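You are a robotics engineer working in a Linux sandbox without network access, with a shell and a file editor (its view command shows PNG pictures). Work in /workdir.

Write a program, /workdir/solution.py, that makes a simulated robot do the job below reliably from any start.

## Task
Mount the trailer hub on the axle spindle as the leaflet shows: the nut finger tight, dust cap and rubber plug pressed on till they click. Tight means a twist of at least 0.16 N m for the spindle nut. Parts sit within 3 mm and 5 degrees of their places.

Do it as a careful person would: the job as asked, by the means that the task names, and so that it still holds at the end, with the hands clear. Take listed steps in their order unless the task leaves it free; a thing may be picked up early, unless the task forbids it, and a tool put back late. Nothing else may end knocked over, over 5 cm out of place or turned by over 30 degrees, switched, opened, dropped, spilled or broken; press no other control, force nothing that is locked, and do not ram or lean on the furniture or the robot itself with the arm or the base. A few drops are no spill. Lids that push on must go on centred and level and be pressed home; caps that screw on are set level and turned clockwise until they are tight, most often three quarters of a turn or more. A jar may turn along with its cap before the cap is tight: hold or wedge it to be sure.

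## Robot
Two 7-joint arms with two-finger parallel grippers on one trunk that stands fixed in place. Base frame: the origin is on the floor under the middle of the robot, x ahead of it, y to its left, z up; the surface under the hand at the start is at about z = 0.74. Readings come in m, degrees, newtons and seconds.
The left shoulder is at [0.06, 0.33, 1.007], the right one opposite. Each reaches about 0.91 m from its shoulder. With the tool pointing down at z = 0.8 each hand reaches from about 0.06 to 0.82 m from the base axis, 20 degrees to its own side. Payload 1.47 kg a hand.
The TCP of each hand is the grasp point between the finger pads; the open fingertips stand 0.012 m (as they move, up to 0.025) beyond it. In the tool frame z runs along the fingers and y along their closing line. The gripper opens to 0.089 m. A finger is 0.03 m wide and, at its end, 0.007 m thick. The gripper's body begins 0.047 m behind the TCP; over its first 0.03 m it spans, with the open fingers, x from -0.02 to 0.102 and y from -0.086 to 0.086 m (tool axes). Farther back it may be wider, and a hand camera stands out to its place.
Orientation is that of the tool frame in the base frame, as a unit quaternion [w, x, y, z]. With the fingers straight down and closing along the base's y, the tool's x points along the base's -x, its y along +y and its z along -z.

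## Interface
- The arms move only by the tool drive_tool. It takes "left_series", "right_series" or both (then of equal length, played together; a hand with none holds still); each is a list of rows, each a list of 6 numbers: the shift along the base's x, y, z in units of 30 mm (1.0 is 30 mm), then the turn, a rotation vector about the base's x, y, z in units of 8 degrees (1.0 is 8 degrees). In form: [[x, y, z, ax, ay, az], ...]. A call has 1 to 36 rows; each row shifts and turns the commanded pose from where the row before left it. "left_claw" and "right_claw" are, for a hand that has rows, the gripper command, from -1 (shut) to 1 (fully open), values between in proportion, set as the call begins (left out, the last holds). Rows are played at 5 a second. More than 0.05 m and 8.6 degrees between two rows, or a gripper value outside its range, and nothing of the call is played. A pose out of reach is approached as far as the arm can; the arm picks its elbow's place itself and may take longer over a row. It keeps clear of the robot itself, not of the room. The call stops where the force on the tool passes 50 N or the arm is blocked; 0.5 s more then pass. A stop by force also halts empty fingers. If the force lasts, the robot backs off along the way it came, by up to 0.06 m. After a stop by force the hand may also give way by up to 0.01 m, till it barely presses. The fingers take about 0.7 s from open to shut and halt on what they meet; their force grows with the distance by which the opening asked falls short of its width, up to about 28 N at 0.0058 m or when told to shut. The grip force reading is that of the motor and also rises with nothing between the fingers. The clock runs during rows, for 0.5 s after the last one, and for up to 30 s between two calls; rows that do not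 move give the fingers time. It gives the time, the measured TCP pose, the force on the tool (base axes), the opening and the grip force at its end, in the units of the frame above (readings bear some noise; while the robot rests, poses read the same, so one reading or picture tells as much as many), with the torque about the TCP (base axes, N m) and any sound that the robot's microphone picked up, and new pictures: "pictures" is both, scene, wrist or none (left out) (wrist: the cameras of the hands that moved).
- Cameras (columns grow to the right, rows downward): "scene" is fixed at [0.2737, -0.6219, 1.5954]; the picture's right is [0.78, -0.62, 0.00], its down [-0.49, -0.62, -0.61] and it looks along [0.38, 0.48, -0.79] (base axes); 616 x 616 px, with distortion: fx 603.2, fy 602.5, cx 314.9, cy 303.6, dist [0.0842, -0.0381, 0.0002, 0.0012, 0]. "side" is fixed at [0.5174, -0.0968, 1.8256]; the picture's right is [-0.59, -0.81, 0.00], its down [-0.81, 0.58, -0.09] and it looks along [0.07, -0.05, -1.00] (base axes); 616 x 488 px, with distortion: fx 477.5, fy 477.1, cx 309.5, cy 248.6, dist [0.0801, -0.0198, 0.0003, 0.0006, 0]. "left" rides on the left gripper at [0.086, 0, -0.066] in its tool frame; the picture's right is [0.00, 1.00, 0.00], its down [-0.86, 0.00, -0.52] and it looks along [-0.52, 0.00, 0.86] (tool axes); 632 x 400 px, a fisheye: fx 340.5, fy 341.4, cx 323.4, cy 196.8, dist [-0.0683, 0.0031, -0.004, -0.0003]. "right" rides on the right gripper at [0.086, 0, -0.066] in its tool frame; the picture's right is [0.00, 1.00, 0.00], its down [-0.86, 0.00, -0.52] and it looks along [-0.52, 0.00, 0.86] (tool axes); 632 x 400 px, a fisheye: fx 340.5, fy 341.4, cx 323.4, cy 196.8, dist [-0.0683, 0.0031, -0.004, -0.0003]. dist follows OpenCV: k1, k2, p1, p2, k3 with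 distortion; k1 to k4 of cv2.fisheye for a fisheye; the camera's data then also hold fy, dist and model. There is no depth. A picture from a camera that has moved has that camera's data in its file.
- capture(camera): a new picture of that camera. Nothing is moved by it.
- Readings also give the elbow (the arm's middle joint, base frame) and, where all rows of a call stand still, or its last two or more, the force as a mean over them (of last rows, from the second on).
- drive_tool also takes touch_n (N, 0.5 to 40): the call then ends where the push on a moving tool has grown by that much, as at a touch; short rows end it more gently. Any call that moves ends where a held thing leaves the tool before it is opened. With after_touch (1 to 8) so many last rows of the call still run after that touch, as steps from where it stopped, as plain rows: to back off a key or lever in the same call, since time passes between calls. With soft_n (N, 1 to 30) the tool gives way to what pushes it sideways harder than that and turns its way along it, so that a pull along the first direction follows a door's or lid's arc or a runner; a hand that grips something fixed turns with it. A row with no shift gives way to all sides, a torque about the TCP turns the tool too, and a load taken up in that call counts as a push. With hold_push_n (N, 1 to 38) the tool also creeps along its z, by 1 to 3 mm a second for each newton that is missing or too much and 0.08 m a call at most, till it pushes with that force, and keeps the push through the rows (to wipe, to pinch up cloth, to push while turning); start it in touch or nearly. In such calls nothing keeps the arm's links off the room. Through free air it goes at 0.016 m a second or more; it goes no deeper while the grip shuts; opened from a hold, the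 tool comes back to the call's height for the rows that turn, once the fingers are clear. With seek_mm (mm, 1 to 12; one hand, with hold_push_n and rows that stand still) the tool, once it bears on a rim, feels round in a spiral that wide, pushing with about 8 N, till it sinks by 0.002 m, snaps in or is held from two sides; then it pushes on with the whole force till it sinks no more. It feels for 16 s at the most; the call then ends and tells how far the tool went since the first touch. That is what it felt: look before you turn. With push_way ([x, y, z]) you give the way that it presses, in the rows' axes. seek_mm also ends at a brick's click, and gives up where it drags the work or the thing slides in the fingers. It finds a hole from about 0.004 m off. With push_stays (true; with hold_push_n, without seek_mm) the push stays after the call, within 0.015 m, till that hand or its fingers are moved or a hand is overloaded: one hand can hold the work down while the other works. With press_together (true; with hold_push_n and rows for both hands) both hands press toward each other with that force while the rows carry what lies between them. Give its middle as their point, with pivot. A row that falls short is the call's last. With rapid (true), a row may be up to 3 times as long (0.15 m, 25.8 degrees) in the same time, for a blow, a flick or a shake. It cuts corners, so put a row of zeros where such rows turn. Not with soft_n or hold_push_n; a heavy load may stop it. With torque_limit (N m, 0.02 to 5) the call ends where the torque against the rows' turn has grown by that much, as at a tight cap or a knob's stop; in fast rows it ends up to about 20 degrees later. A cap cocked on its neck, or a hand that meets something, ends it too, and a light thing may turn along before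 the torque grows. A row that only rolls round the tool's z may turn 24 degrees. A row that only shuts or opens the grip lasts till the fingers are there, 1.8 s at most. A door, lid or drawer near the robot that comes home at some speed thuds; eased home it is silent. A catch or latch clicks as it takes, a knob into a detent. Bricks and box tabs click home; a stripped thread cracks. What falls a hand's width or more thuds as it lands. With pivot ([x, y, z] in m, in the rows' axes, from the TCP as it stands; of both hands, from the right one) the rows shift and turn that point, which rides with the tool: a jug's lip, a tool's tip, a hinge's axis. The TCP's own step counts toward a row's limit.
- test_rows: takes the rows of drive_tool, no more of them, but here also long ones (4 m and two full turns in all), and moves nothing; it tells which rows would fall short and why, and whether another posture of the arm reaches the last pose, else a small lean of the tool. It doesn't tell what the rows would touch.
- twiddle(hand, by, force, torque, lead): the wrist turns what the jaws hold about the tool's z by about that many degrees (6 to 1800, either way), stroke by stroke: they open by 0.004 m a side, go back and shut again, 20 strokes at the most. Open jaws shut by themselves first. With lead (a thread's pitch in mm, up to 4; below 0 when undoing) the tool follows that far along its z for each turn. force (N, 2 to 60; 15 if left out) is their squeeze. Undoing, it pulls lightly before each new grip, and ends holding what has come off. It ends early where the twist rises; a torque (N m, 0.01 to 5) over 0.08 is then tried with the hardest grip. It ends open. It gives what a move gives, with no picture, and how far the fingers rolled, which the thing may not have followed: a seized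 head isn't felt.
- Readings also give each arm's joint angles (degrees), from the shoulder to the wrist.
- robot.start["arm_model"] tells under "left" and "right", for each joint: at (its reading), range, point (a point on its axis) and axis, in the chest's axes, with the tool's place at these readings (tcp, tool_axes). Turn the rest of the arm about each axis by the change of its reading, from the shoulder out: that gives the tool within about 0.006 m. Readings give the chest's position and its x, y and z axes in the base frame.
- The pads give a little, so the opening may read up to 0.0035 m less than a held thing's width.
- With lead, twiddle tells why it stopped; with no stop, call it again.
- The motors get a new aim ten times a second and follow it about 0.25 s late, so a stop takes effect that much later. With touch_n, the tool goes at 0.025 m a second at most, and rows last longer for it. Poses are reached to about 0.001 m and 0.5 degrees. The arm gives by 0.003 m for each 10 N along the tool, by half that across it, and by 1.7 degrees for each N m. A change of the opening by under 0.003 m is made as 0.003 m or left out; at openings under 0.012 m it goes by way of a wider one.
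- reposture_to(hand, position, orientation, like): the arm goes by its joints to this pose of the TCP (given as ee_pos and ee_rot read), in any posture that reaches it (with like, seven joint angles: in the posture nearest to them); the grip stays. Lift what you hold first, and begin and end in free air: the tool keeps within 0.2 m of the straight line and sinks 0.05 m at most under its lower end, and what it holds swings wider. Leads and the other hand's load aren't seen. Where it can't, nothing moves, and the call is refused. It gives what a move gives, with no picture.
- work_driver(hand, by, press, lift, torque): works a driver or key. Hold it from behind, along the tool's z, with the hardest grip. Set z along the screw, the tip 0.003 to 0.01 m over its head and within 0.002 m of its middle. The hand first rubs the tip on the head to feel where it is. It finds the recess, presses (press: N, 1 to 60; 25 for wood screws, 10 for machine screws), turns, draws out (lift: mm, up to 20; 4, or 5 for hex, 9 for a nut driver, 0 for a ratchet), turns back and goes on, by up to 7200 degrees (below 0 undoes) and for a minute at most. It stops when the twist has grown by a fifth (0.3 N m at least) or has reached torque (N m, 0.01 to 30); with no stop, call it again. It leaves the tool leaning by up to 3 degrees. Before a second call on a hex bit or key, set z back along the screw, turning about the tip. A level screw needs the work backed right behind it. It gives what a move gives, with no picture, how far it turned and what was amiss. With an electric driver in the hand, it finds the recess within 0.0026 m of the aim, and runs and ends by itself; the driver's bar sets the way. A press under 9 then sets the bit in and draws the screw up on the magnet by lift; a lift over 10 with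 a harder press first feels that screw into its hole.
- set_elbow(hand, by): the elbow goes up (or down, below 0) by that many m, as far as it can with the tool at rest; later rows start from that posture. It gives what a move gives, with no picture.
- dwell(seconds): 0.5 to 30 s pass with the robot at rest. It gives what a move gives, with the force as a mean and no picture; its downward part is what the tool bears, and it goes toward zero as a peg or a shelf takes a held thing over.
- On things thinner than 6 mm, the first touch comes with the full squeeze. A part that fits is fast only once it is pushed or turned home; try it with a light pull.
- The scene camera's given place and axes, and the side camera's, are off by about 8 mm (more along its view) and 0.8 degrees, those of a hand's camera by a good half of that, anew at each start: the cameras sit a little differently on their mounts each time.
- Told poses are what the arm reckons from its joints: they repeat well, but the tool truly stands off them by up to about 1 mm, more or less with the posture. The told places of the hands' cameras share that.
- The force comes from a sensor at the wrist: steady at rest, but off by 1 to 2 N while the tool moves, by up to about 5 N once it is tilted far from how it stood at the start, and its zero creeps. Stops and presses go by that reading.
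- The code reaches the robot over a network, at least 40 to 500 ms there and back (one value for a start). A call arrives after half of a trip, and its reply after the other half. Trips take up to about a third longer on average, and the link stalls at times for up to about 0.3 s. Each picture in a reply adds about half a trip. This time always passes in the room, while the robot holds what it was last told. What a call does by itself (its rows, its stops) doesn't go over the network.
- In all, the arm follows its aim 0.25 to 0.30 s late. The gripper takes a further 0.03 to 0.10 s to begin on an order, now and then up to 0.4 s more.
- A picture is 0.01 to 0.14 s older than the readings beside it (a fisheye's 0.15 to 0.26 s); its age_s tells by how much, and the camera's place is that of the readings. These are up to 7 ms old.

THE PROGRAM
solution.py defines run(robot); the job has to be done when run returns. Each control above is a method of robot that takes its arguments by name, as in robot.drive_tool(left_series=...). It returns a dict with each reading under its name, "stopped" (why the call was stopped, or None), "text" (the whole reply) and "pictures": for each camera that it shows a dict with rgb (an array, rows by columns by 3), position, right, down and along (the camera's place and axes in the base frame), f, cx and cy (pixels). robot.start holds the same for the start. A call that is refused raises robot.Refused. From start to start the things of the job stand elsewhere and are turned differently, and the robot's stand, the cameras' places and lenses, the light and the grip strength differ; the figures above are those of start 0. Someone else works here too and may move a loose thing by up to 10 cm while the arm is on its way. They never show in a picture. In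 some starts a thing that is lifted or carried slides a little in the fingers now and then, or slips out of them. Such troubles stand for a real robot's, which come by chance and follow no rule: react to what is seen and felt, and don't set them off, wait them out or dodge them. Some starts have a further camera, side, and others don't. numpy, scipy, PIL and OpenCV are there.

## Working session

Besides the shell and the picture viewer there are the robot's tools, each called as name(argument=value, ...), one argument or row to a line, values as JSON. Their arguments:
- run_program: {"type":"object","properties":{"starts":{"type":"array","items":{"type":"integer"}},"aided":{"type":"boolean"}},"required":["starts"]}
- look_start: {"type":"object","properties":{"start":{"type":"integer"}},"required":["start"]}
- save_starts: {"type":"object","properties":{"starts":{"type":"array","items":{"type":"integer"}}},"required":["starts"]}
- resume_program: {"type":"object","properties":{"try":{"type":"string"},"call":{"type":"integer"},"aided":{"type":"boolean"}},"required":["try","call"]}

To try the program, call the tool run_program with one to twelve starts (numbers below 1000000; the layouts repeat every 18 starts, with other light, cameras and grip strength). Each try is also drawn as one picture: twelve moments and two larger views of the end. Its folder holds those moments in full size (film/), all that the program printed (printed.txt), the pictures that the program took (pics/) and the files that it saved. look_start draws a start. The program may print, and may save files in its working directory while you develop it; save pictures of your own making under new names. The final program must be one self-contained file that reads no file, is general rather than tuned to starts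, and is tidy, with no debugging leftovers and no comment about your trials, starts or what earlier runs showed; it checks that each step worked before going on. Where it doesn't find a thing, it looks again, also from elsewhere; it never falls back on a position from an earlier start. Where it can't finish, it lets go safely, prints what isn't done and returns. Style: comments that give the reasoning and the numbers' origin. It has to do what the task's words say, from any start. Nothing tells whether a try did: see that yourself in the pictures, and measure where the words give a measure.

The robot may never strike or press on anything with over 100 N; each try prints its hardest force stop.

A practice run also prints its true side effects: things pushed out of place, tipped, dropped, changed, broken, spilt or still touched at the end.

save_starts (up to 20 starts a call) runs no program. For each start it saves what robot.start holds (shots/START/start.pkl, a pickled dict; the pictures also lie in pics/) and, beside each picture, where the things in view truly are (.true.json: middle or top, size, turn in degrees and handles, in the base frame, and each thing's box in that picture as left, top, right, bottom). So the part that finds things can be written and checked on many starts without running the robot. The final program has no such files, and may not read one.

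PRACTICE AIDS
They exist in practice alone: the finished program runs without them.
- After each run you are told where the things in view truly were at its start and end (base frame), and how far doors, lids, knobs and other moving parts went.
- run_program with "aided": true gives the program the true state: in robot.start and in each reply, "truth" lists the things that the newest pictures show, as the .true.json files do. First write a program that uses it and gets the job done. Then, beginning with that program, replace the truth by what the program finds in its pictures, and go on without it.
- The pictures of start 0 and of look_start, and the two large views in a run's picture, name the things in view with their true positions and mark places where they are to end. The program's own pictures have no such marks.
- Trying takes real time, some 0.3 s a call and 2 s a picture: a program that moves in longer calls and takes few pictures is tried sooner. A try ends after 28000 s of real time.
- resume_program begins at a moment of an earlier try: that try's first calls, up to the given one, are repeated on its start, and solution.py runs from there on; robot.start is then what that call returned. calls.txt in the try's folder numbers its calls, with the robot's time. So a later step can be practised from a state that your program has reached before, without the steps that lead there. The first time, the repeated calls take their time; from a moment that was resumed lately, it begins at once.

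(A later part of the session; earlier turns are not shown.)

```bash
cd /workdir; cat src/e_plan.py src/z_dev.py
```

```text
# ---------------------------------------------------------------- choosing hands and poses

class Planner:
    """Weighs reach, the last joint's range and the room round the hand."""

    PITCHES = ((0, 0), (-10, 3), (10, 6), (-20, 8), (20, 14), (-30, 14), (-40, 20))  # each with its cost

    def __init__(self, bench, arms):
        self.bench, self.arms = bench, arms

    def best_pose(self, hold, place, yaws, blocks, axis=UP):
        """The cost and pose that bring a hold to a place with most room and reach to spare."""
        arm, best = hold.arm, (np.inf, None)
        hand = np.concatenate(hand_blocks(hold.gape()))
        blocks = blocks[apart(blocks, place) < 220]
        for yaw in yaws:
            turn = arm.turn_for(place, yaw)
            pose = hold.pose_for(place, arm.yaw_for(place, turn), axis)
            spare = min(arm.spare_reach(pose), arm.spare_reach(hold.over(pose, self.bench.high())))
            cost = abs(turn - 180) / 60 + max(20 - spare, 0) / 10
            if Arm.TURNS[0] <= turn <= Arm.TURNS[1] and spare >= 0 and cost < best[0]:
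                gap = self.bench.clearance(pose[:3] + tool_axes(*pose[3:]).apply(hand), blocks)
                cost += max(16 - gap, 0) ** 2 / 10
                if gap > (3 if hold.neat else 1) and cost < best[0]:
                    best = cost, pose
        return best

    def grasp(self, arm, part, shape, pitch=0, floor=-np.inf):
        """The hold on a level part, with the fingertips no lower than a floor (counted from its underside)."""
        corner = 8 * np.sign(pitch)  # a leaning finger takes the part near its lower corner
        bite = max(shape.bite, floor + corner * np.sin(np.radians(pitch)))
        offset = (corner, 0, fingertip(shape.squeeze)) + tool_axes(0, pitch).inv().apply(-bite * UP)
        return Hold(arm, part, shape, offset, pitch, bite)

    def ways_to_pick(self, part, mounted=None):
        """(cost, hold, pose) for each hand and pitch that can take a part that lies flat."""
        lying, blocks = self.bench.loose[part], self.bench.obstacles(part, mounted)
        if part is NUT:  # by its flats
            turns = np.arange(30, 360, 60)
        elif part is HUB:  # between its studs
            turns = np.arange(45, 360, 90)
        elif lying is self.bench.rest:  # beside the ridge
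            turns = (0, -10, 10, -20, 20, 180, 170, 190, 160, 200)
        else:
            turns = np.arange(0, 360, 10)
        for arm, (pitch, price) in product(self.arms, self.PITCHES * (lying.axis is UP)):
            hold = self.grasp(arm, part, lying.shape, pitch, self.bench.table - lying.place[2])
            cost, pose = self.best_pose(hold, lying.place, lying.yaw + np.array(turns), blocks)
            if pose is not None:
                hold.yaw = pose[3] - lying.yaw
                yield cost + price, hold, pose

    def ways_to_free(self, part):
        """(cost, hold, pose) for a part that leans or lies in a corner: any grip that gets it out.

        The fingers shut along its level diameter, open only a little, and may take it with a
        corner of their pads or with their very tips.
        """
        bench, lying = self.bench, self.bench.loose[part]
        shape, axis, blocks = lying.shape, lying.axis, bench.obstacles(part)
        downhill = np.degrees(np.arctan2(axis[1], axis[0]))
        turns = [turn for turn in range(0, 360, 10) if tilt(axis) * abs(np.sin(np.radians(turn))) < 12]
        touching = max(shape.height / 2, shape.bite + 4)  # the height on the part where the pads meet it
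        for arm, turn, (pitch, price) in product(self.arms, turns, self.PITCHES):
            yaw, along = downhill + turn, tool_axes(downhill + turn, pitch)
            level = pitch + np.degrees(np.arctan2(axis[:2] @ heading(yaw), axis[2]))
            for shift, depth in product((0, -6, 6, -11, 11), (6, 3, 0.5) if abs(level) < 46 else ()):
                offset = (shift, 0, fingertip(shape.squeeze) - depth) + along.inv().apply(-touching * axis) * (1, 0, 1)
                hold = Hold(arm, part, shape, offset, level, touching - depth, 2 * part.radius - part.width + 7, neat=False)
                tips = hold.pose_for(lying.place, yaw, axis)[:3] + along.apply([(x, 0, fingertip(shape.width)) for x in (-15, 15)])
                if tips[:, 2].min() > bench.table:
                    cost, pose = self.best_pose(hold, lying.place, [yaw], blocks, axis)
                    if pose is not None:
                        yield cost + price + abs(shift) + 3 * (6 - depth) + abs(np.sin(np.radians(turn))) * tilt(axis), hold, pose

    def way_onto_spindle(self, hold):
        part, arm, bench = hold.part, hold.arm, self.bench
        if arm.spindle is None or hold.shape is not part or not hold.neat or abs(hold.pitch) > (0 if part is NUT else 15):
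            return np.inf, None
        # The leaflet shows the studs on the plate's diagonals.
        yaws = bench.plate_yaw + 45 + hold.yaw + np.arange(0, 360, 90) if part is HUB else np.arange(0, 360, 10)
        blocks = np.reshape([b for other in bench.loose if other is not part for b in bench.outline(other)], (-1, 7))
        return self.best_pose(hold, arm.spindle + UP * (part.seat if part is HUB else max(part.seat, 80)), yaws, blocks)

    def way_to_free_spot(self, hold):
        """A pose that sets the part down nearby in the open, in easy reach of a hand that reaches the spindle."""
        bench, radius = self.bench, hold.part.radius
        blocks, spots = bench.obstacles(hold.part, bench.mounted + [HUB]), cells(AREA[0], (38, 78), 20.0).reshape(-1, 2)
        room = beside(spots, blocks).min(1) - radius
        inside = np.array([cv2.pointPolygonTest(bench.top, tuple(spot), True) for spot in spots]) - radius
        reach = np.min([abs(apart(spots, arm.shoulder) - 480) for arm in self.arms if self.above(arm) is not None], 0)
        costs = (apart(spots, hold.place()) + 10 * np.maximum(70 - room, 0) + 4 * np.maximum(100 - inside, 0)
                 + 20 * np.maximum(reach - 150, 0))
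        fit = (room > 12) & (inside > 5) & (bench.leaflet_height(spots, margin=radius + 60) == bench.table)
        for spot in spots[fit][np.argsort(costs[fit])]:
            pose = self.best_pose(hold, at_height(spot, bench.table), np.arange(0, 360, 15), blocks)[1]
            if pose is not None:
                return pose
        raise Trouble(f"there is no free spot to set the {hold.part.name} down")

    def choose(self, part):
        """The best hold and pose to take a part; one that cannot go straight onto the spindle costs more."""
        ways = [(cost + min(self.way_onto_spindle(hold)[0], 20), hold, pose) for cost, hold, pose in self.ways_to_pick(part)]
        ways = ways or list(self.ways_to_free(part))
        if not ways:
            raise Trouble(f"no hand can get at the {part.name}")
        return min(ways, key=lambda way: way[0])[1:]

    def above(self, arm):
        """The pose with upright fingers over the spindle, if this arm reaches it with all parts on."""
        if arm.spindle is not None:
            pose = np.r_[arm.spindle + (0, 0, PLUG.seat + PLUG.height + 27), arm.yaw_for(arm.spindle, 180), 0]
            if arm.spare_reach(pose) > 0:
                return arm.within_reach(np.r_[pose[:2], self.bench.high() + 25, pose[3:]])
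        return None

    def way_over_table(self, hold, goal):
        """The poses by which a part is carried to above a goal.

        It stays low, where it cannot fall far, till the stack or the leaflet is in the way.
        """
        bench, start = self.bench, hold.arm.pose
        z, body, blocks = max(bench.low(), hold.place()[2]), hold.body(), bench.obstacles(hold.part)
        path = np.linspace(hold.over(start, z), hold.over(goal, z), 40)
        for k, pose in enumerate(path):
            if bench.clearance(pose[:3] + tool_axes(*pose[3:]).apply(body), blocks) < 12:
                turning, z = path[max(k - 1, 0)], max(z, bench.high())
                return [path[0], turning][:2 * bool(k)] + [hold.over(turning, z), hold.over(goal, z)]
        return [path[0], path[-1]]




# ---- development hook
import sys, pickle, traceback
np.set_printoptions(precision=2, suppress=True, linewidth=200)
_LOG, _N = [], [0]
_ZS = {'grease seal': 789, 'large bearing': 802, 'trailer hub': 824, 'small bearing': 855, 'thrust washer': 864, 'spindle nut': 873, 'nut retainer': 877, 'dust cap': 877, 'grease plug': 901}
def note(*a):
    _LOG.append("%d %s" % (_N[0], " ".join(("%.2f" % x if isinstance(x, float) else str(x)) for x in a)))
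_TR = {}
def _err(part, place, arm):
    t = _TR.get(list(_ZS)[[0,1,2,3,4,5,6,7,8][[p.name for p in PARTS].index(part.name)]])
    if t is None: return "-"
    return "%s t%s" % (arm.axes.inv().apply(place + (0, 0, part.height / 2) - 1000 * np.array(t["centre"])).round(1), t.get("tilt"))
def _tell(r):
    return "; ".join("%s %s t%s" % (t["name"], np.round(1000 * np.array(t["centre"])).astype(int), t.get("tilt")) for t in r.get("truth", []) if t["name"] in _ZS)
class _Spy:
    def __init__(s, robot): s.r = robot; s.start = robot.start; s.Refused = robot.Refused; s.calls = []
    def __getattr__(s, name):
        def call(**kw):
            r = getattr(s.r, name)(**kw); _N[0] += 1
            if name == "capture": _TR.clear(); _TR.update({t["name"]: t for t in r.get("truth", [])})
            f, who = sys._getframe(1), []
            while f and len(who) < 5: who.append(f.f_code.co_name); f = f.f_back
            s.calls.append((_N[0], name, who, kw, {k: v for k, v in r.items() if k != "pictures"}))
            extra = [l for l in r.get("text", "").split("\n") if l and not l.startswith(("time_s", "left_", "right_", "chest")) and name != "capture"]
            extra = [l for l in extra if "joints allow" not in l and "as much as was asked" not in l]
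            if extra: _LOG.append("   %d [%s] %s" % (_N[0], "<".join(who[1:3]), " / ".join(extra)[:400]))
            if "truth" in s.start and any("left the tool" in l or "thud" in l for l in extra):
                _LOG.append("   DROP at %s %s: %s" % (r["left_ee_pos"], r["right_ee_pos"], _tell(s.capture(camera="scene"))))
            return r
        return call
_run = run
def run(robot):
    spy = _Spy(robot)
    try: _run(spy)
    except Exception: _LOG.append(traceback.format_exc()); print(_LOG[-1][-600:])
    if "truth" in spy.start: _LOG.append("END " + _tell(spy.capture(camera="scene")))
    open("log.txt", "w").write("\n".join(_LOG) + "\n"); pickle.dump(spy.calls, open("calls.pkl", "wb"))
    print(_N[0], "calls;", [l[:90] for l in _LOG if "TROUBLE" in l][:6])
```

```bash
cd /workdir; cat src/f_job.py
```

```text
# ---------------------------------------------------------------- the job

# Views that cover one arm's half of the table: x, y (to its own side), z, turn, pitch. At pitch -25
# the camera looks about straight down; the others give the calibration its different angles.
SURVEY = ((420, 200, 1000, 45, 0), (500, 250, 980, 100, 0), (360, 480, 980, 150, -25), (620, 480, 980, 165, -25),
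          (620, 120, 980, 190, -25), (380, 140, 980, 190, -25), (550, 280, 960, 185, 12), (500, 350, 980, 270, 0))
SECOND_LOOK = (30, -70, -15, 20, 0)  # every other sweep is shifted so, to see behind things
PARK = (340, 440, 1040, 180, 0)
PARKED_JOINTS = (-21, -35, 0, 136, 0, 79, 0)  # the elbow straight above the line from shoulder to hand

# Heights of the underside below which a part has got past what it could rest on too early: the
# spindle's tip or shoulder, the seal (for the hub), the nut (retainer) or the hub's rim (cap).
CAUGHT = {SEAL: 100, LARGE: 100, HUB: 50.5, SMALL: 122, WASHER: 133, NUT: 141, RETAINER: 137.5, CAP: 121, PLUG: 162}


class Job:
    def __init__(self, robot):
        self.arms = [Arm(robot, "right"), Arm(robot, "left")]
        self.bench = self.planner = self.hold = None
        self.play = {}  # how far each mounted part sits off the spindle's axis

    # ---- keeping the arms out of trouble

    def other(self, arm):
        return self.arms[1 - self.arms.index(arm)]

    def station(self, arm, x, y, z, turn, pitch):
        place = np.array([x, arm.side * y, z], float)
        return np.r_[place, arm.yaw_for(place, turn), pitch]

    def lift_clear(self, arm):
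        if self.bench:
            arm.rise(self.bench.high() + 25)

    def park(self, arm):
        goal = self.station(arm, *PARK)
        if np.abs(goal - arm.pose).max() > 5:
            self.lift_clear(arm)
            arm.move(goal)

    def use(self, arm):
        """Get the other arm out of the way, and this one over all that stands on the table."""
        self.park(self.other(arm))
        self.lift_clear(arm)
        if arm.twist() > 50:  # left to drift on, the first joint would run out of range
            note("ease", arm.name, arm.joints)
            self.park(arm)
            arm.swing(arm.pose[:3], arm.axes, PARKED_JOINTS)
            note("eased", arm.joints)

    # ---- getting to know the bench

    def sweep(self, arm, attempt):
        self.use(arm)
        views = []
        for station in np.array(SURVEY) + attempt % 2 * np.array(SECOND_LOOK):
            arm.move(arm.within_reach(self.station(arm, *station)), Arm.FULL_OPENING)
            views.append(arm.look())
        return views

    def look_round(self, arm, place, z, turns):
        """Views of a place from the sides that the last joint gives, the nearest side first."""
        views = []
        for turn in turns[::1 if arm.turn_for(arm.pose, arm.pose[3]) < 180 else -1]:
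            arm.move(arm.within_reach(np.r_[place[:2], z, arm.yaw_for(place, turn), 0]), Arm.FULL_OPENING)
            views.append(arm.look())
        return views

    def survey(self, attempt):
        views, heights = [], []
        for arm in self.arms:
            own = self.sweep(arm, attempt)
            arm.mount, height = calibrate(own, 740.0)  # the table's height as the task gives it
            views += own
            heights.append(height)
        self.bench = Bench(views, np.mean(heights))
        self.planner = Planner(self.bench, self.arms)
        for arm in self.arms[::-1]:
            if arm.spare_reach(np.r_[self.bench.spindle + (0, 0, SPINDLE_TOP + 30), 0, 0]) > -35:
                self.sight_spindle(arm)

    def sight_spindle(self, arm):
        """Measure the spindle's tip with this arm, whose reckoning is off by up to 1 mm in its own way.

        The views go round the tip by the last joint alone, so the camera's error cancels in their
        mean. What each is off from the mean is that error, just where a held part will be.
        """
        self.use(arm)
        arm.spindle = self.bench.spindle.copy()
        if self.planner.above(arm) is not None:
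            arm.spindle[2] = self.touch(arm, arm.spindle + (0, 0, SPINDLE_TOP)) - SPINDLE_TOP
            self.lift_clear(arm)
        views = self.look_round(arm, arm.spindle, arm.spindle[2] + SPINDLE_TOP + 30, (45, 135, 225, 315))
        fits = [trace([view], arm.spindle, [Edge(SPINDLE_TIP_RADIUS, SPINDLE_TOP)]) for view in views]
        if min(fit.share for fit in fits) < 0.3:
            raise Trouble("the spindle's tip is not seen well")
        arm.spindle = np.mean([fit.place for fit in fits], 0)
        errors = [view.told_axes @ (arm.spindle - fit.place) for view, fit in zip(views, fits)]
        note("spindle", arm.name, self.bench.spindle, arm.spindle, np.mean(errors, 0), np.std(errors, 0), min(fit.share for fit in fits))
        arm.mount = arm.mount + np.r_[np.mean(errors, 0), 0, 0, 0]
        note("mount", arm.name, list(arm.mount.round(3)))

    def touch(self, arm, top):
        """Come down on a top with shut fingers; returns its height."""
        tips = (0, 0, fingertip(0))
        arm.move(self.planner.above(arm), opening=0)
        arm.settle(top + (0, 0, 6), tips)
        if not arm.lower(11, touch=4, stride=1):
            raise Trouble("nothing is felt on the spindle")
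        return arm.point(tips)[2]

    def search(self, part, attempt):
        """Look for a part all over the table, first with the hand nearer to where it was."""
        bench, views, tried = self.bench, [], []
        for arm in sorted(self.arms, key=lambda arm: abs(arm.pose[1])):
            views += self.sweep(arm, attempt)
            bench.update_all(views)
            if part in bench.loose:
                return True
            for spot in bench.strays(views, part):
                if all(apart(spot, other) > 15 for other in tried) and self.examine(part, spot):
                    return True
                tried.append(spot)
        return False

    def examine(self, part, spot):
        """See from three sides whether a fallen part lies near a spot, and how."""
        arm = min(self.arms, key=lambda arm: apart(arm.shoulder, spot))
        self.use(arm)
        views = self.look_round(arm, spot, self.bench.high() + 25, (70, 180, 290))
        self.bench.hide_stack(views)
        pose = pose_of(part, views, spot)
        if pose:
            self.bench.handled.add(part)
            self.bench.record(part, views, *pose)
            note("examined", part.name, pose[0] is part, self.bench.loose[part].place, tilt(self.bench.loose[part].axis), "err", _err(part, pose[1].place, arm))
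        return bool(pose)

    # ---- handling

    def approach(self, part):
        """Go over a part and look at it and round it, till all lies as was thought."""
        bench = self.bench
        for _ in range(5):
            hold, pose = self.planner.choose(part)
            note("choose", part.name, hold.arm.name, pose, hold.neat, hold.offset, hold.pitch)
            arm, before = hold.arm, dict(bench.loose)
            self.use(arm)
            arm.move(hold.over(pose, bench.high()), hold.gape())
            view = arm.look()
            if part not in bench.update([view], before[part].place, 150) and part not in bench.handled:
                del bench.loose[part]
                raise Trouble(f"the {part.name} is no longer where it was")
            if all(bench.lies_at(other, lying.place) for other, lying in before.items()):
                return hold, pose[3], view
        raise Trouble(f"the {part.name} does not lie still")

    def pick(self, part):
        hold, yaw, view = self.approach(part)
        arm, lying = hold.arm, self.bench.loose.pop(part)  # if this fails, it has to be found anew
        hover = UP * (lying.top() - lying.place[2] - hold.bite + 18)
        arm.move(hold.pose_for(lying.place + hover, yaw, lying.axis))
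        views = [view, arm.look()]
        fit = trace(views, lying.place, hold.shape.bold_edges(), lying.axis, sink=1)
        note("traced", lying.place, fit.place, fit.share, "err", _err(part, fit.place, arm))
        if fit.share < 0.3:
            raise Trouble(f"the {part.name} is no longer where it was")
        place = at_height(fit.place, lying.place[2])
        if part in (NUT, HUB) and hold.neat:
            step = 60 if part is NUT else 90
            yaw += (yaw_of(part, views, place) + hold.yaw - yaw + step / 2) % step - step / 2
            arm.move(hold.pose_for(place + hover, yaw))
        arm.settle(place + hover - 12 * UP, hold.offset)
        self.take(hold, place)

    def take(self, hold, place):
        """Come down round a part from just above it, and grip it."""
        arm = hold.arm
        self.bench.handled.add(hold.part)
        # The seal and the washer are so thin that the fingertips go on till they feel the table.
        thin = hold.neat and hold.shape.bite <= 0 and place[2] == self.bench.table
        try:
            if arm.lower(hold.place()[2] - place[2] + 7 * thin):
                if hold.place()[2] > place[2] + 2.5:
                    raise Trouble(f"the fingers met something on their way down to the {hold.part.name}")
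                arm.play([[0, 0, 0.7, 0, 0, 0]])  # the tips swing lower as they shut
            arm.grip(hold.shape.squeeze)
            hold.offset = arm.offset_of(place) * (1, 0, 1)  # the fingers centre it
            note("gripped", arm.opening, arm.grip_force, hold.offset)
            hold.check()
        except Trouble:
            arm.grip(hold.gape())
            raise
        self.hold = hold

    def carry(self, goal):
        for pose in self.planner.way_over_table(self.hold, goal):
            self.hold.arm.move(pose, stride=25)

    def let_go(self):
        hold, self.hold = self.hold, None
        hold.arm.grip(hold.shape.width + 12)

    def set_down(self):
        hold, bench = self.hold, self.bench
        pose = self.planner.way_to_free_spot(hold)
        note("spot", pose)
        self.carry(pose)
        hold.arm.move(hold.over(pose, bench.table + 25), stride=25)
        hold.arm.lower(25 + 10)  # on to the touch: the hub's weight stretches the arm by 5 mm
        place = at_height(hold.place(), bench.table)
        self.let_go()
        if hold.neat:
            bench.loose[hold.part] = Lying(place, hold.arm.pose[3] - hold.yaw, hold.shape, UP)
        elif not self.examine(hold.part, place):
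            raise Trouble(f"the {hold.part.name} is not where it was set down")

    def turn_over(self):
        """Pass a part that is upside down to the other hand, which takes it from the other end.

        The hands point at each other across the robot's front, rolled so that their fingers mesh.
        """
        hold, part = self.hold, self.hold.part
        giver, taker = hold.arm, self.other(hold.arm)
        taken = self.planner.grasp(taker, part, UPSIDE_DOWN[part] if hold.shape is part else part)
        meeting = np.array([450, 0, self.bench.high() + 100])
        self.park(giver)
        hold.measure()
        taker.grip(part.width + 24)
        for arm, offset, roll in ((giver, hold.offset, 45), (taker, taken.offset + (0, 0, 50 - part.height), -45)):
            axes = Rotation.from_euler("zxy", [arm.side * 90, arm.side * 90, roll], degrees=True)
            arm.swing(meeting - axes.apply(offset), axes, (0, 0, -60, 110, 0, 60, 0))
            note("swung", arm.name, arm.pose, arm.joints)
        for share in (0.8, 1):
            gap = hold.place() - taker.point(taken.offset - (0, 0, part.height))
            taker.play([np.r_[gap * (1, share, 1) / 5, 0, 0, 0]] * 5)
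        taker.grip(part.squeeze)
        note("handover", taker.opening, taker.grip_force, taker.force, giver.force)
        taken.check()
        self.let_go()
        self.hold = taken
        giver.play([[0, giver.side * 20, 0, 0, 0, 0]] * 4)
        for arm in (giver, taker):
            pose = self.station(arm, *PARK)
            arm.swing(pose[:3], tool_axes(*pose[3:]), PARKED_JOINTS)

    def fetch(self, part):
        """Get a part into a hand that can put it on; returns the pose for that."""
        for _ in range(5):
            self.pick(part)
            hold = self.hold
            pose = self.planner.way_onto_spindle(hold)[1]
            if pose is not None:
                return pose
            if hold.shape is not part and hold.neat and hold.pitch == 0:
                self.turn_over()
            self.set_down()
        raise Trouble(f"no hand can bring the {part.name} to the spindle")

    def make_room(self):
        """Move the parts that the mounted hub would shut in."""
        for part in PARTS[PARTS.index(HUB) + 1:]:
            if part in self.bench.loose and min([way[0] for way in self.planner.ways_to_pick(part, PARTS[:3])] + [99]) > 12:
                self.pick(part)
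                self.set_down()

    # ---- mounting

    def foot(self, part, arm):
        """The axis for a part. The cap goes on the hub and the plug in the cap, wherever their play has left these."""
        return arm.spindle + self.play.get({CAP: HUB, PLUG: CAP}.get(part), 0)

    def put_on(self):
        hold, bench = self.hold, self.bench
        arm, part, foot = hold.arm, hold.part, self.foot(hold.part, hold.arm)
        hold.measure()
        arm.settle(at_height(foot, bench.high() - 11), hold.offset)
        note("settled", hold.place() - foot)
        for attempt in range(3):
            if attempt == 2 and part is not PLUG:  # rubber would drag the cap along
                arm.play(np.zeros((10, 6)), hold_push_n=6, seek_mm=4, push_way=[0, 0, -1])
                arm.play([[0, 0, 4, 0, 0, 0]])  # takes the push off: the arm gives 0.7 mm a newton
            # The palm, 47 mm behind the TCP, would meet the spindle's tip before the seal and the
            # large bearing are home, so these slide down the last 3 cm by themselves.
            arm.lower(min(hold.place()[2] - foot[2] - part.seat + 8, arm.pose[2] + 44 - foot[2] - SPINDLE_TOP))
            note("lowered", hold.place() - foot, arm.force)
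            if hold.place()[2] - foot[2] > CAUGHT[part]:
                hold.measure()  # it may have slid down in the fingers
            if hold.place()[2] - foot[2] < CAUGHT[part]:
                self.let_go()
                return self.tighten(arm) if part is NUT else None
        raise Trouble(f"the {part.name} does not go on")

    def tighten(self, arm):
        """Run the nut down and twist it to 0.25 N m, half as much again as the task's 0.16."""
        tips = (0, 0, fingertip(NUT.width))
        for _ in range(6):
            # Two turns of 1.5 mm a call; the fingertips follow the nut but stay off the washer.
            stop = arm.call("twiddle", hand=arm.name, by=720, force=20, torque=0.25, lead=1.5)
            note("twiddle", arm.point(tips) - arm.spindle, stop)
            if "rose to the torque" in (stop or ""):
                return
            arm.lower(min(arm.point(tips)[2] - arm.spindle[2] - NUT.seat - 6, 3))
        raise Trouble("the nut does not get tight")

    def press(self, part, arm, place):
        """Press the cap or the plug on in steps of 3.4 N, till it has clicked and has borne 25 N; says if it clicked."""
        self.touch(arm, place + (0, 0, part.height))
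        before, rows, clicked = arm.force.copy(), [], "snap" in arm.heard
        while len(rows) < 24 and not (clicked and (arm.force - before)[2] > 25):
            # The tool gives sideways by 0.15 mm a newton, which is taken back lest it drag the part.
            rows += [[*(0.15 * (arm.force - before)[:2]), -1.5, 0, 0, 0]] * 2
            arm.play(rows[-2:])
            clicked |= "snap" in arm.heard
            note("press", arm.pose[:3] - arm.spindle, arm.force - before) if "snap" in arm.heard else 0
        arm.play(-np.array(rows[::-1]))  # the arm's aim has gone far below the tool: back the way it came
        return clicked

    def inspect(self, part, arm):
        """Where the part is on the spindle, seen from two sides."""
        self.use(arm)
        views = self.look_round(arm, arm.spindle, self.bench.high() + 25, (90, 270))
        edges = part.edges[part is NUT:]  # the spindle fills the nut's bore
        fit = max((trace(views, arm.spindle + (0, 0, part.seat + dz), edges, sink=2, lean=3, blur=0.3, reach=4)
                   for dz in (0, 4, 8, 12)), key=lambda fit: fit.share)
        plan_at = cache(lambda height: Plan(views, fit.place, part.radius + 8, fit.place[2] + height))
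        score = plan_at(0).near(likeness(part, plan_at), fit.place)
        note("inspect", part.name, fit.place - self.foot(part, arm) - (0, 0, part.seat), tilt(fit.axis), fit.share, score, "err", _err(part, fit.place, arm))
        if score < 0.17:  # from 0.25 up where the part is there; what lies under it scores 0.15 at most
            raise Trouble(f"the {part.name} is not seen on the spindle")
        return fit

    def sits(self, part, arm, fit):
        """Whether a part is within the task's 3 mm and 5 degrees. The plug's stem must be in its hole."""
        off = fit.place - self.foot(part, arm) - (0, 0, part.seat)
        return abs(off[2]) < 3 and tilt(fit.axis) < 4 and np.hypot(*off[:2]) < (1.4 if part is PLUG else 3)

    def reseat(self, part, arm, fit):
        """Take a part that sits amiss on the spindle, and put it on afresh."""
        if part in (SEAL, LARGE, HUB):
            raise Trouble(f"the {part.name} is stuck on the spindle")
        hold = self.planner.grasp(arm, part, part)
        # Fingers that shut along the way it leans bring it level.
        across = np.degrees(np.arctan2(fit.axis[1], fit.axis[0])) + 90
        yaw = arm.yaw_for(arm.spindle, 90 + (arm.turn_for(arm.spindle, across) - 90) % 180)
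        pose = hold.pose_for(fit.place, yaw)
        arm.move(hold.over(pose, self.bench.high()), hold.gape())
        arm.settle(fit.place + UP * (part.height - part.bite + 6), hold.offset)
        self.take(hold, fit.place)
        if part is NUT:  # it may have caught the thread, so it is not pulled at
            self.let_go()
            return self.tighten(arm)
        arm.move(hold.over(pose, self.bench.high()), stride=25)
        self.put_on()

    def finish(self, part):
        """Check that a part sits in its place, and press it on if it is one that clicks."""
        arms = [arm for arm in self.arms if self.planner.above(arm) is not None]
        arm = min(arms, key=lambda arm: apart(arm.pose, arm.spindle))
        fast = part not in (CAP, PLUG)
        for _ in range(6):
            fit = self.inspect(part, arm)
            if self.sits(part, arm, fit):
                if fast:
                    self.play[part] = (fit.place - arm.spindle) * (1, 1, 0)
                    return self.bench.mounted.append(part)
                fast = self.press(part, arm, fit.place)
                if fast:
                    continue
                fit = self.inspect(part, arm)
            if fast and part in (CAP, PLUG):
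                break
            self.reseat(part, arm, fit)
        raise Trouble(f"the {part.name} does not sit in its place")

    def mount(self, part, attempt):
        """Mount a part from wherever it is: in a hand, on the table, or on the spindle already."""
        if self.hold:
            self.set_down()
        if part is HUB:
            self.make_room()
        if part in self.bench.loose or self.search(part, attempt):
            self.carry(self.fetch(part))
            self.put_on()
        self.finish(part)

    def persist(self, step, attempts):
        """Try a step till it works; it is told how many attempts have failed."""
        for attempt in range(attempts):
            try:
                return step(attempt)
            except Trouble as trouble:
                note("TROUBLE", trouble)
                if isinstance(trouble, Lost) and self.hold:
                    self.let_go()
                if attempt == attempts - 1:
                    raise

    def withdraw(self, attempt):
        """Leave nothing in the hands, and take them away from the work."""
        if self.hold and attempt < 2:
            self.set_down()
        elif self.hold:  # no way to a free spot: lower it where it is
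            self.hold.arm.lower(self.hold.place()[2] - self.bench.table + 10, stride=10)
            self.let_go()
        for arm in self.arms:
            self.park(arm)


def run(robot):
    job = Job(robot)
    try:
        job.persist(job.survey, 3)
        for part in PARTS:
            job.persist(partial(job.mount, part), 7)
        print("All parts are mounted.")
    except Trouble as trouble:
        left = PARTS[len(job.bench.mounted):] if job.bench else PARTS
        print(f"Not done, as {trouble}. Still to be mounted:", ", ".join(part.name for part in left))
    try:
        job.persist(job.withdraw, 4)
    except Trouble as trouble:
        print("The hands are not clear:", trouble)
```

run_program(
  starts=[131,142,143,135],
  aided=true,
)

```text
start 131: the program ran to its end; ended at 768 s after 357 calls; force stops 0; side effects: none; picture: runs/021_start131/film.png
truly, at the start (base frame, m): grease seal middle [0.445, -0.435, 0.744], turned -138.0 degrees; large bearing middle [0.444, 0.071, 0.748], turned 151.0 degrees; trailer hub middle [0.604, 0.121, 0.778], turned -128.0 degrees; small bearing middle [0.635, -0.234, 0.747], turned -20.0 degrees; thrust washer middle [0.586, -0.355, 0.762], turned -104.0 degrees; nut retainer middle [0.465, -0.539, 0.745], turned 152.0 degrees; spindle nut middle [0.438, 0.31, 0.747], turned 27.0 degrees; dust cap middle [0.439, -0.254, 0.76], turned 34.0 degrees; grease plug middle [0.608, -0.013, 0.746], turned 58.0 degrees
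truly, at the end (base frame, m): grease seal middle [0.51, -0.129, 0.789], turned -97.0 degrees; large bearing middle [0.51, -0.13, 0.802], turned 122.0 degrees; trailer hub middle [0.51, -0.129, 0.824], turned -179.0 degrees; small bearing middle [0.51, -0.13, 0.855], turned -7.0 degrees; thrust washer middle [0.51, -0.13, 0.864], turned -85.0 degrees; nut retainer middle [0.51, -0.13, 0.878], turned -158.0 degrees; spindle nut middle [0.51, -0.13, 0.874], turned -15.0 degrees; dust cap middle [0.51, -0.129, 0.877], turned 44.0 degrees; grease plug middle [0.51, -0.129, 0.901], turned 48.0 degrees; washer rest middle [0.586, -0.355, 0.75], turned -104.0 degrees
All parts are mounted.
357 calls; []

start 142: the program ran to its end; ended at 800 s after 341 calls; force stops 0; side effects: none; picture: runs/021_start142/film.png
truly, at the start (base frame, m): grease seal middle [0.531, -0.372, 0.744], turned -59.0 degrees; large bearing middle [0.505, 0.132, 0.748], turned -38.0 degrees; trailer hub middle [0.433, -0.121, 0.778], turned 14.0 degrees; small bearing middle [0.461, -0.61, 0.747], turned -49.0 degrees; thrust washer middle [0.714, -0.391, 0.762], turned -77.0 degrees; nut retainer middle [0.651, -0.524, 0.745], turned -99.0 degrees; spindle nut middle [0.596, -0.017, 0.747], turned -158.0 degrees; dust cap middle [0.448, -0.477, 0.76], turned 166.0 degrees; grease plug middle [0.676, -0.047, 0.746], turned 105.0 degrees; washer rest middle [0.714, -0.391, 0.75], turned -77.0 degrees; leaflet middle [0.843, -0.05, 0.873], turned -98.0 degrees
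truly, at the end (base frame, m): grease seal middle [0.611, -0.18, 0.789], turned -48.0 degrees; large bearing middle [0.61, -0.18, 0.802], turned -69.0 degrees; trailer hub middle [0.61, -0.18, 0.824], turned -5.0 degrees; small bearing middle [0.61, -0.18, 0.855], turned 5.0 degrees; thrust washer middle [0.609, -0.179, 0.864], turned -57.0 degrees; nut retainer middle [0.61, -0.18, 0.878], turned -58.0 degrees; spindle nut middle [0.61, -0.18, 0.874], turned 161.0 degrees; dust cap middle [0.61, -0.18, 0.877], turned -154.0 degrees; grease plug middle [0.61, -0.18, 0.901], turned 98.0 degrees
All parts are mounted.
341 calls; []

start 143: the program ran to its end; ended at 977 s after 421 calls; force stops 0; side effects: none; picture: runs/021_start143/film.png
truly, at the start (base frame, m): grease seal middle [0.474, -0.237, 0.744], turned 61.0 degrees; large bearing middle [0.588, 0.096, 0.748], turned -29.0 degrees; trailer hub middle [0.504, -0.055, 0.778], turned 24.0 degrees; small bearing middle [0.443, -0.507, 0.747], turned -94.0 degrees; thrust washer middle [0.609, -0.322, 0.762], turned -82.0 degrees; nut retainer middle [0.57, -0.455, 0.745], turned 131.0 degrees; spindle nut middle [0.48, 0.084, 0.747], turned -105.0 degrees; dust cap middle [0.513, -0.657, 0.76], turned -83.0 degrees; grease plug middle [0.645, -0.061, 0.746], turned -164.0 degrees; washer rest middle [0.609, -0.322, 0.75], turned -82.0 degrees
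truly, at the end (base frame, m): grease seal middle [0.61, -0.18, 0.789], turned 75.0 degrees; large bearing middle [0.61, -0.18, 0.802], turned -46.0 degrees; trailer hub middle [0.548, 0.02, 0.778], turned 16.0 degrees; small bearing middle [0.443, -0.507, 0.747], turned -94.0 degrees; thrust washer middle [0.609, -0.322, 0.762], turned -82.0 degrees; nut retainer middle [0.57, -0.455, 0.745], turned 131.0 degrees; spindle nut middle [0.48, 0.084, 0.747], turned -105.0 degrees; dust cap middle [0.513, -0.657, 0.76], turned -83.0 degrees; grease plug middle [0.645, -0.061, 0.746], turned -164.0 degrees; washer rest middle [0.609, -0.322, 0.75], turned -82.0 degrees
Not done, as the hub is not seen on the spindle. Still to be mounted: hub, small bearing, washer, nut, nut retainer, dust cap, rubber plug
421 calls; ['130 TROUBLE the hub does not sit well in the hand', '150 TROUBLE the fingers met something on their way down to the hub', '204 TROUBLE a part slipped out of the right hand', '275 TROUBLE the hub does not sit well in the hand', '299 TROUBLE a part slipped out of the right hand', '363 TROUBLE the hub is not seen on the spindle']

start 135: the program ran to its end; ended at 1833 s after 752 calls; force stops 2, the hardest at 50 N; side effects: none; picture: runs/021_start135/film.png
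truly, at the start (base frame, m): grease seal middle [0.308, -0.331, 0.744], turned 42.0 degrees; large bearing middle [0.38, 0.283, 0.748], turned 167.0 degrees; trailer hub middle [0.581, 0.334, 0.778], turned -34.0 degrees; small bearing middle [0.475, 0.054, 0.747], turned 48.0 degrees; thrust washer middle [0.414, -0.298, 0.762], turned -104.0 degrees; nut retainer middle [0.449, -0.2, 0.745], turned -54.0 degrees; spindle nut middle [0.616, 0.009, 0.747], turned 101.0 degrees; dust cap middle [0.314, -0.074, 0.76], turned 142.0 degrees; grease plug middle [0.33, 0.02, 0.746], turned 90.0 degrees; washer rest middle [0.414, -0.298, 0.75], turned -104.0 degrees
truly, at the end (base frame, m): grease seal middle [0.51, -0.08, 0.789], turned 60.0 degrees; large bearing middle [0.51, -0.08, 0.802], turned 132.0 degrees; trailer hub middle [0.511, -0.08, 0.824], turned 3.0 degrees; thrust washer middle [0.51, -0.08, 0.864], turned -76.0 degrees; nut retainer middle [0.51, -0.08, 0.877], turned 4.0 degrees; spindle nut middle [0.51, -0.08, 0.873], turned -70.0 degrees; dust cap middle [0.511, -0.08, 0.877], turned 162.0 degrees; grease plug middle [0.511, -0.08, 0.901], turned 66.0 degrees; washer rest middle [0.414, -0.298, 0.75], turned -104.0 degrees
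All parts are mounted.
752 calls; ['81 TROUBLE the right arm was stopped in row 1 (right hand): the force on the tool passed i', '155 TROUBLE a part slipped out of the right hand', '228 TROUBLE the right arm was stopped in row 1 (right hand): the force on the tool passed ', '308 TROUBLE a part slipped out of the right hand', '509 TROUBLE a part slipped out of the right hand']
```

```bash
cd /workdir; ls runs/021_start143; cat runs/021_start143/log.txt | cut -c1-330
```

```text
calls.pkl
calls.txt
film
film.png
log.txt
pics
printed.txt
solution.py
1 ease right [74.8, -49.9, -38.1, 120.7, -28.7, 100.8, -137.9]
3 eased [-20.8, -35.1, -0.6, 136.2, -0.3, 79.0, 0.3]
36 seen hub True [504.5  -55.5  739.81] 0.58
36 seen small bearing True [ 443.5  -507.5   739.81] 0.82
36 seen rubber plug True [645.5  -62.5  739.81] 0.75
36 seen washer True [ 608.5  -323.5   760.81] 0.72
36 seen nut True [480.5   83.5  739.81] 0.71
36 seen large bearing True [589.5   95.5  739.81] 0.70
36 seen nut retainer True [ 570.5  -455.5   739.81] 0.70
36 seen grease seal True [ 474.5  -237.5   739.81] 0.65
36 seen dust cap True [ 512.5  -657.5   739.81] 0.61
52 spindle right [ 609.75 -181.25  739.81] [ 609.59 -181.18  739.94] [-0.31  0.65  0.39] [0.02 0.04 0.03] 0.73
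52 mount right [np.float64(3.965), np.float64(4.714), np.float64(3.175), np.float64(0.258), np.float64(0.372), np.float64(-0.001)]
52 choose grease seal right [ 474.5  -237.5   763.13 -170.      0.  ] True [ 0.    0.   23.32] 0
57 traced [ 473.   -238.    739.81] [ 473.15 -237.65  740.54] 0.97 err [-1.   0.5 -0.5] t0
63 gripped 47.60 5.90 [-2.01 -0.   23.39]
64 orange 0.24
70 orange 0.24
74 settled [  0.41   0.22 153.45]
75 lowered [-0.09 -0.08 81.95] [ 0.1  0.  -0.6]
81 inspect grease seal [ 0.83 -0.52  2.08] 1.64 0.60 0.47839406 err [ 1.8  0.  -2. ] t0
81 choose large bearing right [ 589.5    95.5   764.13 -140.      0.  ] True [ 0.    0.   24.32] 0
85 traced [588.    95.   739.81] [587.58  94.59 739.95] 0.94 err [-1.2  0.8  0.1] t0
91 gripped 49.30 16.20 [-0.93  0.   27.08]
97 held large bearing 49.30 16.50 [ 1.75  0.85 -0.  ] 0.78 err [-0.9  0.8  0.3] t0
101 settled [  0.11   0.2  153.57]
102 lowered [ 0.11  0.2  77.87] [ 0.5  0.2 -0.9]
108 inspect large bearing [-0.07  0.15  1.22] 1.13 0.66 0.34823266 err [ 0.9  0.7 -1.2] t0
108 choose hub right [ 504.5   -55.5   813.13 -158.29    0.  ] True [ 0.    0.   73.32] 0
112 traced [504.   -56.   739.81] [503.94 -55.93 740.15] 0.81 err [-0.4  0.8 -0.6] t0
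119 gripped 56.00 27.70 [-0.09  0.   73.89]
124 held hub 55.70 27.60 [ 2.85 -2.58  0.  ] 0.27 err [ 2.3 -2.3 -7.6] t0
128 settled [ -0.22  -0.16 153.07]
129 lowered [-0.18  0.74 60.3 ] [  0.7   0.1 -13.9]
130 held hub 55.70 28.00 [0.62 0.11 0.  ] 0.22 err [ 2.  -2.5 -7.7] t2
130 TROUBLE the hub does not sit well in the hand
130 spot [ 636.67 -571.78  813.7  -195.      0.  ]
138 choose hub right [ 641.4  -570.64  813.13 -195.06    0.  ] True [ 0.    0.   73.32] 0
143 traced [ 638.9  -574.14  739.81] [ 638.64 -573.56  740.26] 0.57 err [ 2.9 77.5 -0.4] t0
150 TROUBLE the fingers met something on their way down to the hub
185 stray [ 655. -511.] 0.7547724
191 pose hub [ 655.   -511.    739.81] [(True, 0.63, array([ 655.72, -498.84,  741.06]), 0, np.float64(0.84))]
191 examined hub True [ 655.72 -498.84  739.81] 0.00 err [-0.8 -0.3 -1.6] t0
191 choose hub right [ 655.72 -498.84  813.13 -190.14    0.  ] True [ 0.    0.   73.32] 0
195 traced [ 655.22 -498.34  739.81] [ 654.81 -498.58  739.77] 0.85 err [-1.1  0.8 -0.3] t0
202 gripped 55.70 28.10 [ 0.07  0.   72.99]
   203 [play<move] stopped in row 5 (right hand): the held thing left the tool; the commanded pose is now the measured one
   DROP at [0.3395, 0.4401, 1.0397] [0.6563, -0.4992, 0.873]: grease seal [ 610 -180  789] t0; large bearing [ 610 -180  802] t0; trailer hub [ 678 -489  778] t0; small bearing [ 443 -507  747] t0; thrust washer [ 609 -322  762] t0; nut retainer [ 570 -455  745] t0; spindle nut [480  84 747] t0; dust cap [ 513 -657  760] t0; gre
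204 TROUBLE a part slipped out of the right hand
207 ease left [49.5, -59.5, -43.7, 133.4, -36.9, 95.8, 40.6]
208 eased [-20.4, -35.4, -0.8, 136.6, -0.5, 78.6, 0.4]
241 stray [ 681. -507.] 0.8575624
247 pose hub [ 681.   -507.    739.81] [(True, 0.63, array([ 677.94, -490.61,  740.95]), 0, np.float64(0.83))]
247 examined hub True [ 677.94 -490.61  739.81] 0.00 err [-1.6 -0.2 -1.4] t0
247 choose hub right [ 677.94 -490.61  813.13 -182.94    0.  ] True [ 0.    0.   73.32] 0
251 traced [ 677.44 -490.11  739.81] [ 677.65 -490.36  740.39] 0.79 err [-0.3  1.4 -0.9] t0
258 gripped 56.00 28.20 [ 0.26  0.   73.59]
263 held hub 55.10 27.40 [ 2.24 -2.66  0.  ] 0.26 err [ 2.5 -2.9 -8.2] t0
267 settled [ -0.28   0.48 153.87]
268 lowered [-0.43  1.02 59.79] [  0.    1.2 -13. ]
269 held hub 55.10 28.20 [-0.76 -0.38 -0.01] 0.26 err [ 0.4 -3.3 -8.2] t2
270 lowered [ 0.86  2.05 54.51] [  2.1   2.9 -12.9]
271 held hub 54.80 27.60 [0.32 0.   0.  ] 0.26 err [ 1.8 -2.9 -7.9] t1
   272 [play<put_on] the right tool went since the first touch: [0.0059, 0.0028, 0.0002]
274 lowered [ 6.26  3.23 55.17] [  0.6  -0.1 -13.5]
275 held hub 53.90 26.90 [-1.12 -0.46 -0.  ] 0.23 err [ 1.7 -3.6 -8.6] t2
275 TROUBLE the hub does not sit well in the hand
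275 spot [ 539.73  -13.66  813.4  -150.      0.  ]
282 choose hub right [ 541.26  -10.48  813.13 -149.73    0.  ] True [ 0.    0.   73.32] 0
287 traced [539.76 -14.98 739.81] [539.33 -15.27 740.22] 0.79 err [-1.2  0.8 -0.7] t0
294 gripped 56.00 27.80 [-0.18  0.   73.49]
   298 [play<move] stopped in row 5 (right hand): the held thing left the tool; the commanded pose is now the measured one
   DROP at [0.34, 0.4407, 1.0396] [0.6064, -0.1694, 0.9804]: grease seal [ 610 -180  789] t0; large bearing [ 610 -180  802] t0; trailer hub [546  18 780] t177; small bearing [ 443 -507  747] t0; thrust washer [ 609 -322  762] t0; nut retainer [ 570 -455  745] t0; spindle nut [480  84 747] t0; dust cap [ 513 -657  760] t0; greas
299 TROUBLE a part slipped out of the right hand
316 stray [553.  33.] 0.8748899
316 stray [855. 155.] 0.7186491
316 stray [949. 243.] 0.34361234
323 pose hub [553.    33.   739.81] [(True, 0.28, array([545.23,  25.94, 739.29]), 12, np.float64(0.3))]
329 pose hub [855.   155.   739.81] []
335 pose hub [949.   243.   739.81] []
352 stray [551.   7.] 0.65991193
358 pose hub [551.     7.   739.81] [(True, 0.31, array([546.51,  16.33, 738.96]), 11, np.float64(0.32))]
363 inspect hub [3.41 1.19 3.98] 0.44 0.39 -0.94719434 err [-210.3   10.2  -49.4] t180
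363 TROUBLE the hub is not seen on the spindle
379 stray [551.  33.] 0.7985316
379 stray [781. 141.] 0.36035243
386 pose hub [551.    33.   739.81] [(True, 0.27, array([547.49,  22.08, 740.94]), 8, np.float64(0.37))]
392 pose hub [781.   141.   739.81] []
408 stray [549.   5.] 0.6214391
414 pose hub [549.     5.   739.81] [(True, 0.33, array([545.93,  15.  , 738.12]), 12, np.float64(0.35))]
419 inspect hub [-4.62  2.05  9.06] 1.33 0.36 -0.9093131 err [-207.2    2.7  -55.1] t180
419 TROUBLE the hub is not seen on the spindle
END grease seal [ 610 -180  789] t0; large bearing [ 610 -180  802] t0; trailer hub [548  20 778] t180; small bearing [ 443 -507  747] t0; thrust washer [ 609 -322  762] t0; nut retainer [ 570 -455  745] t0; spindle nut [480  84 747] t0; dust cap [ 513 -657  760] t0; grease plug [645 -61 746] t0
```

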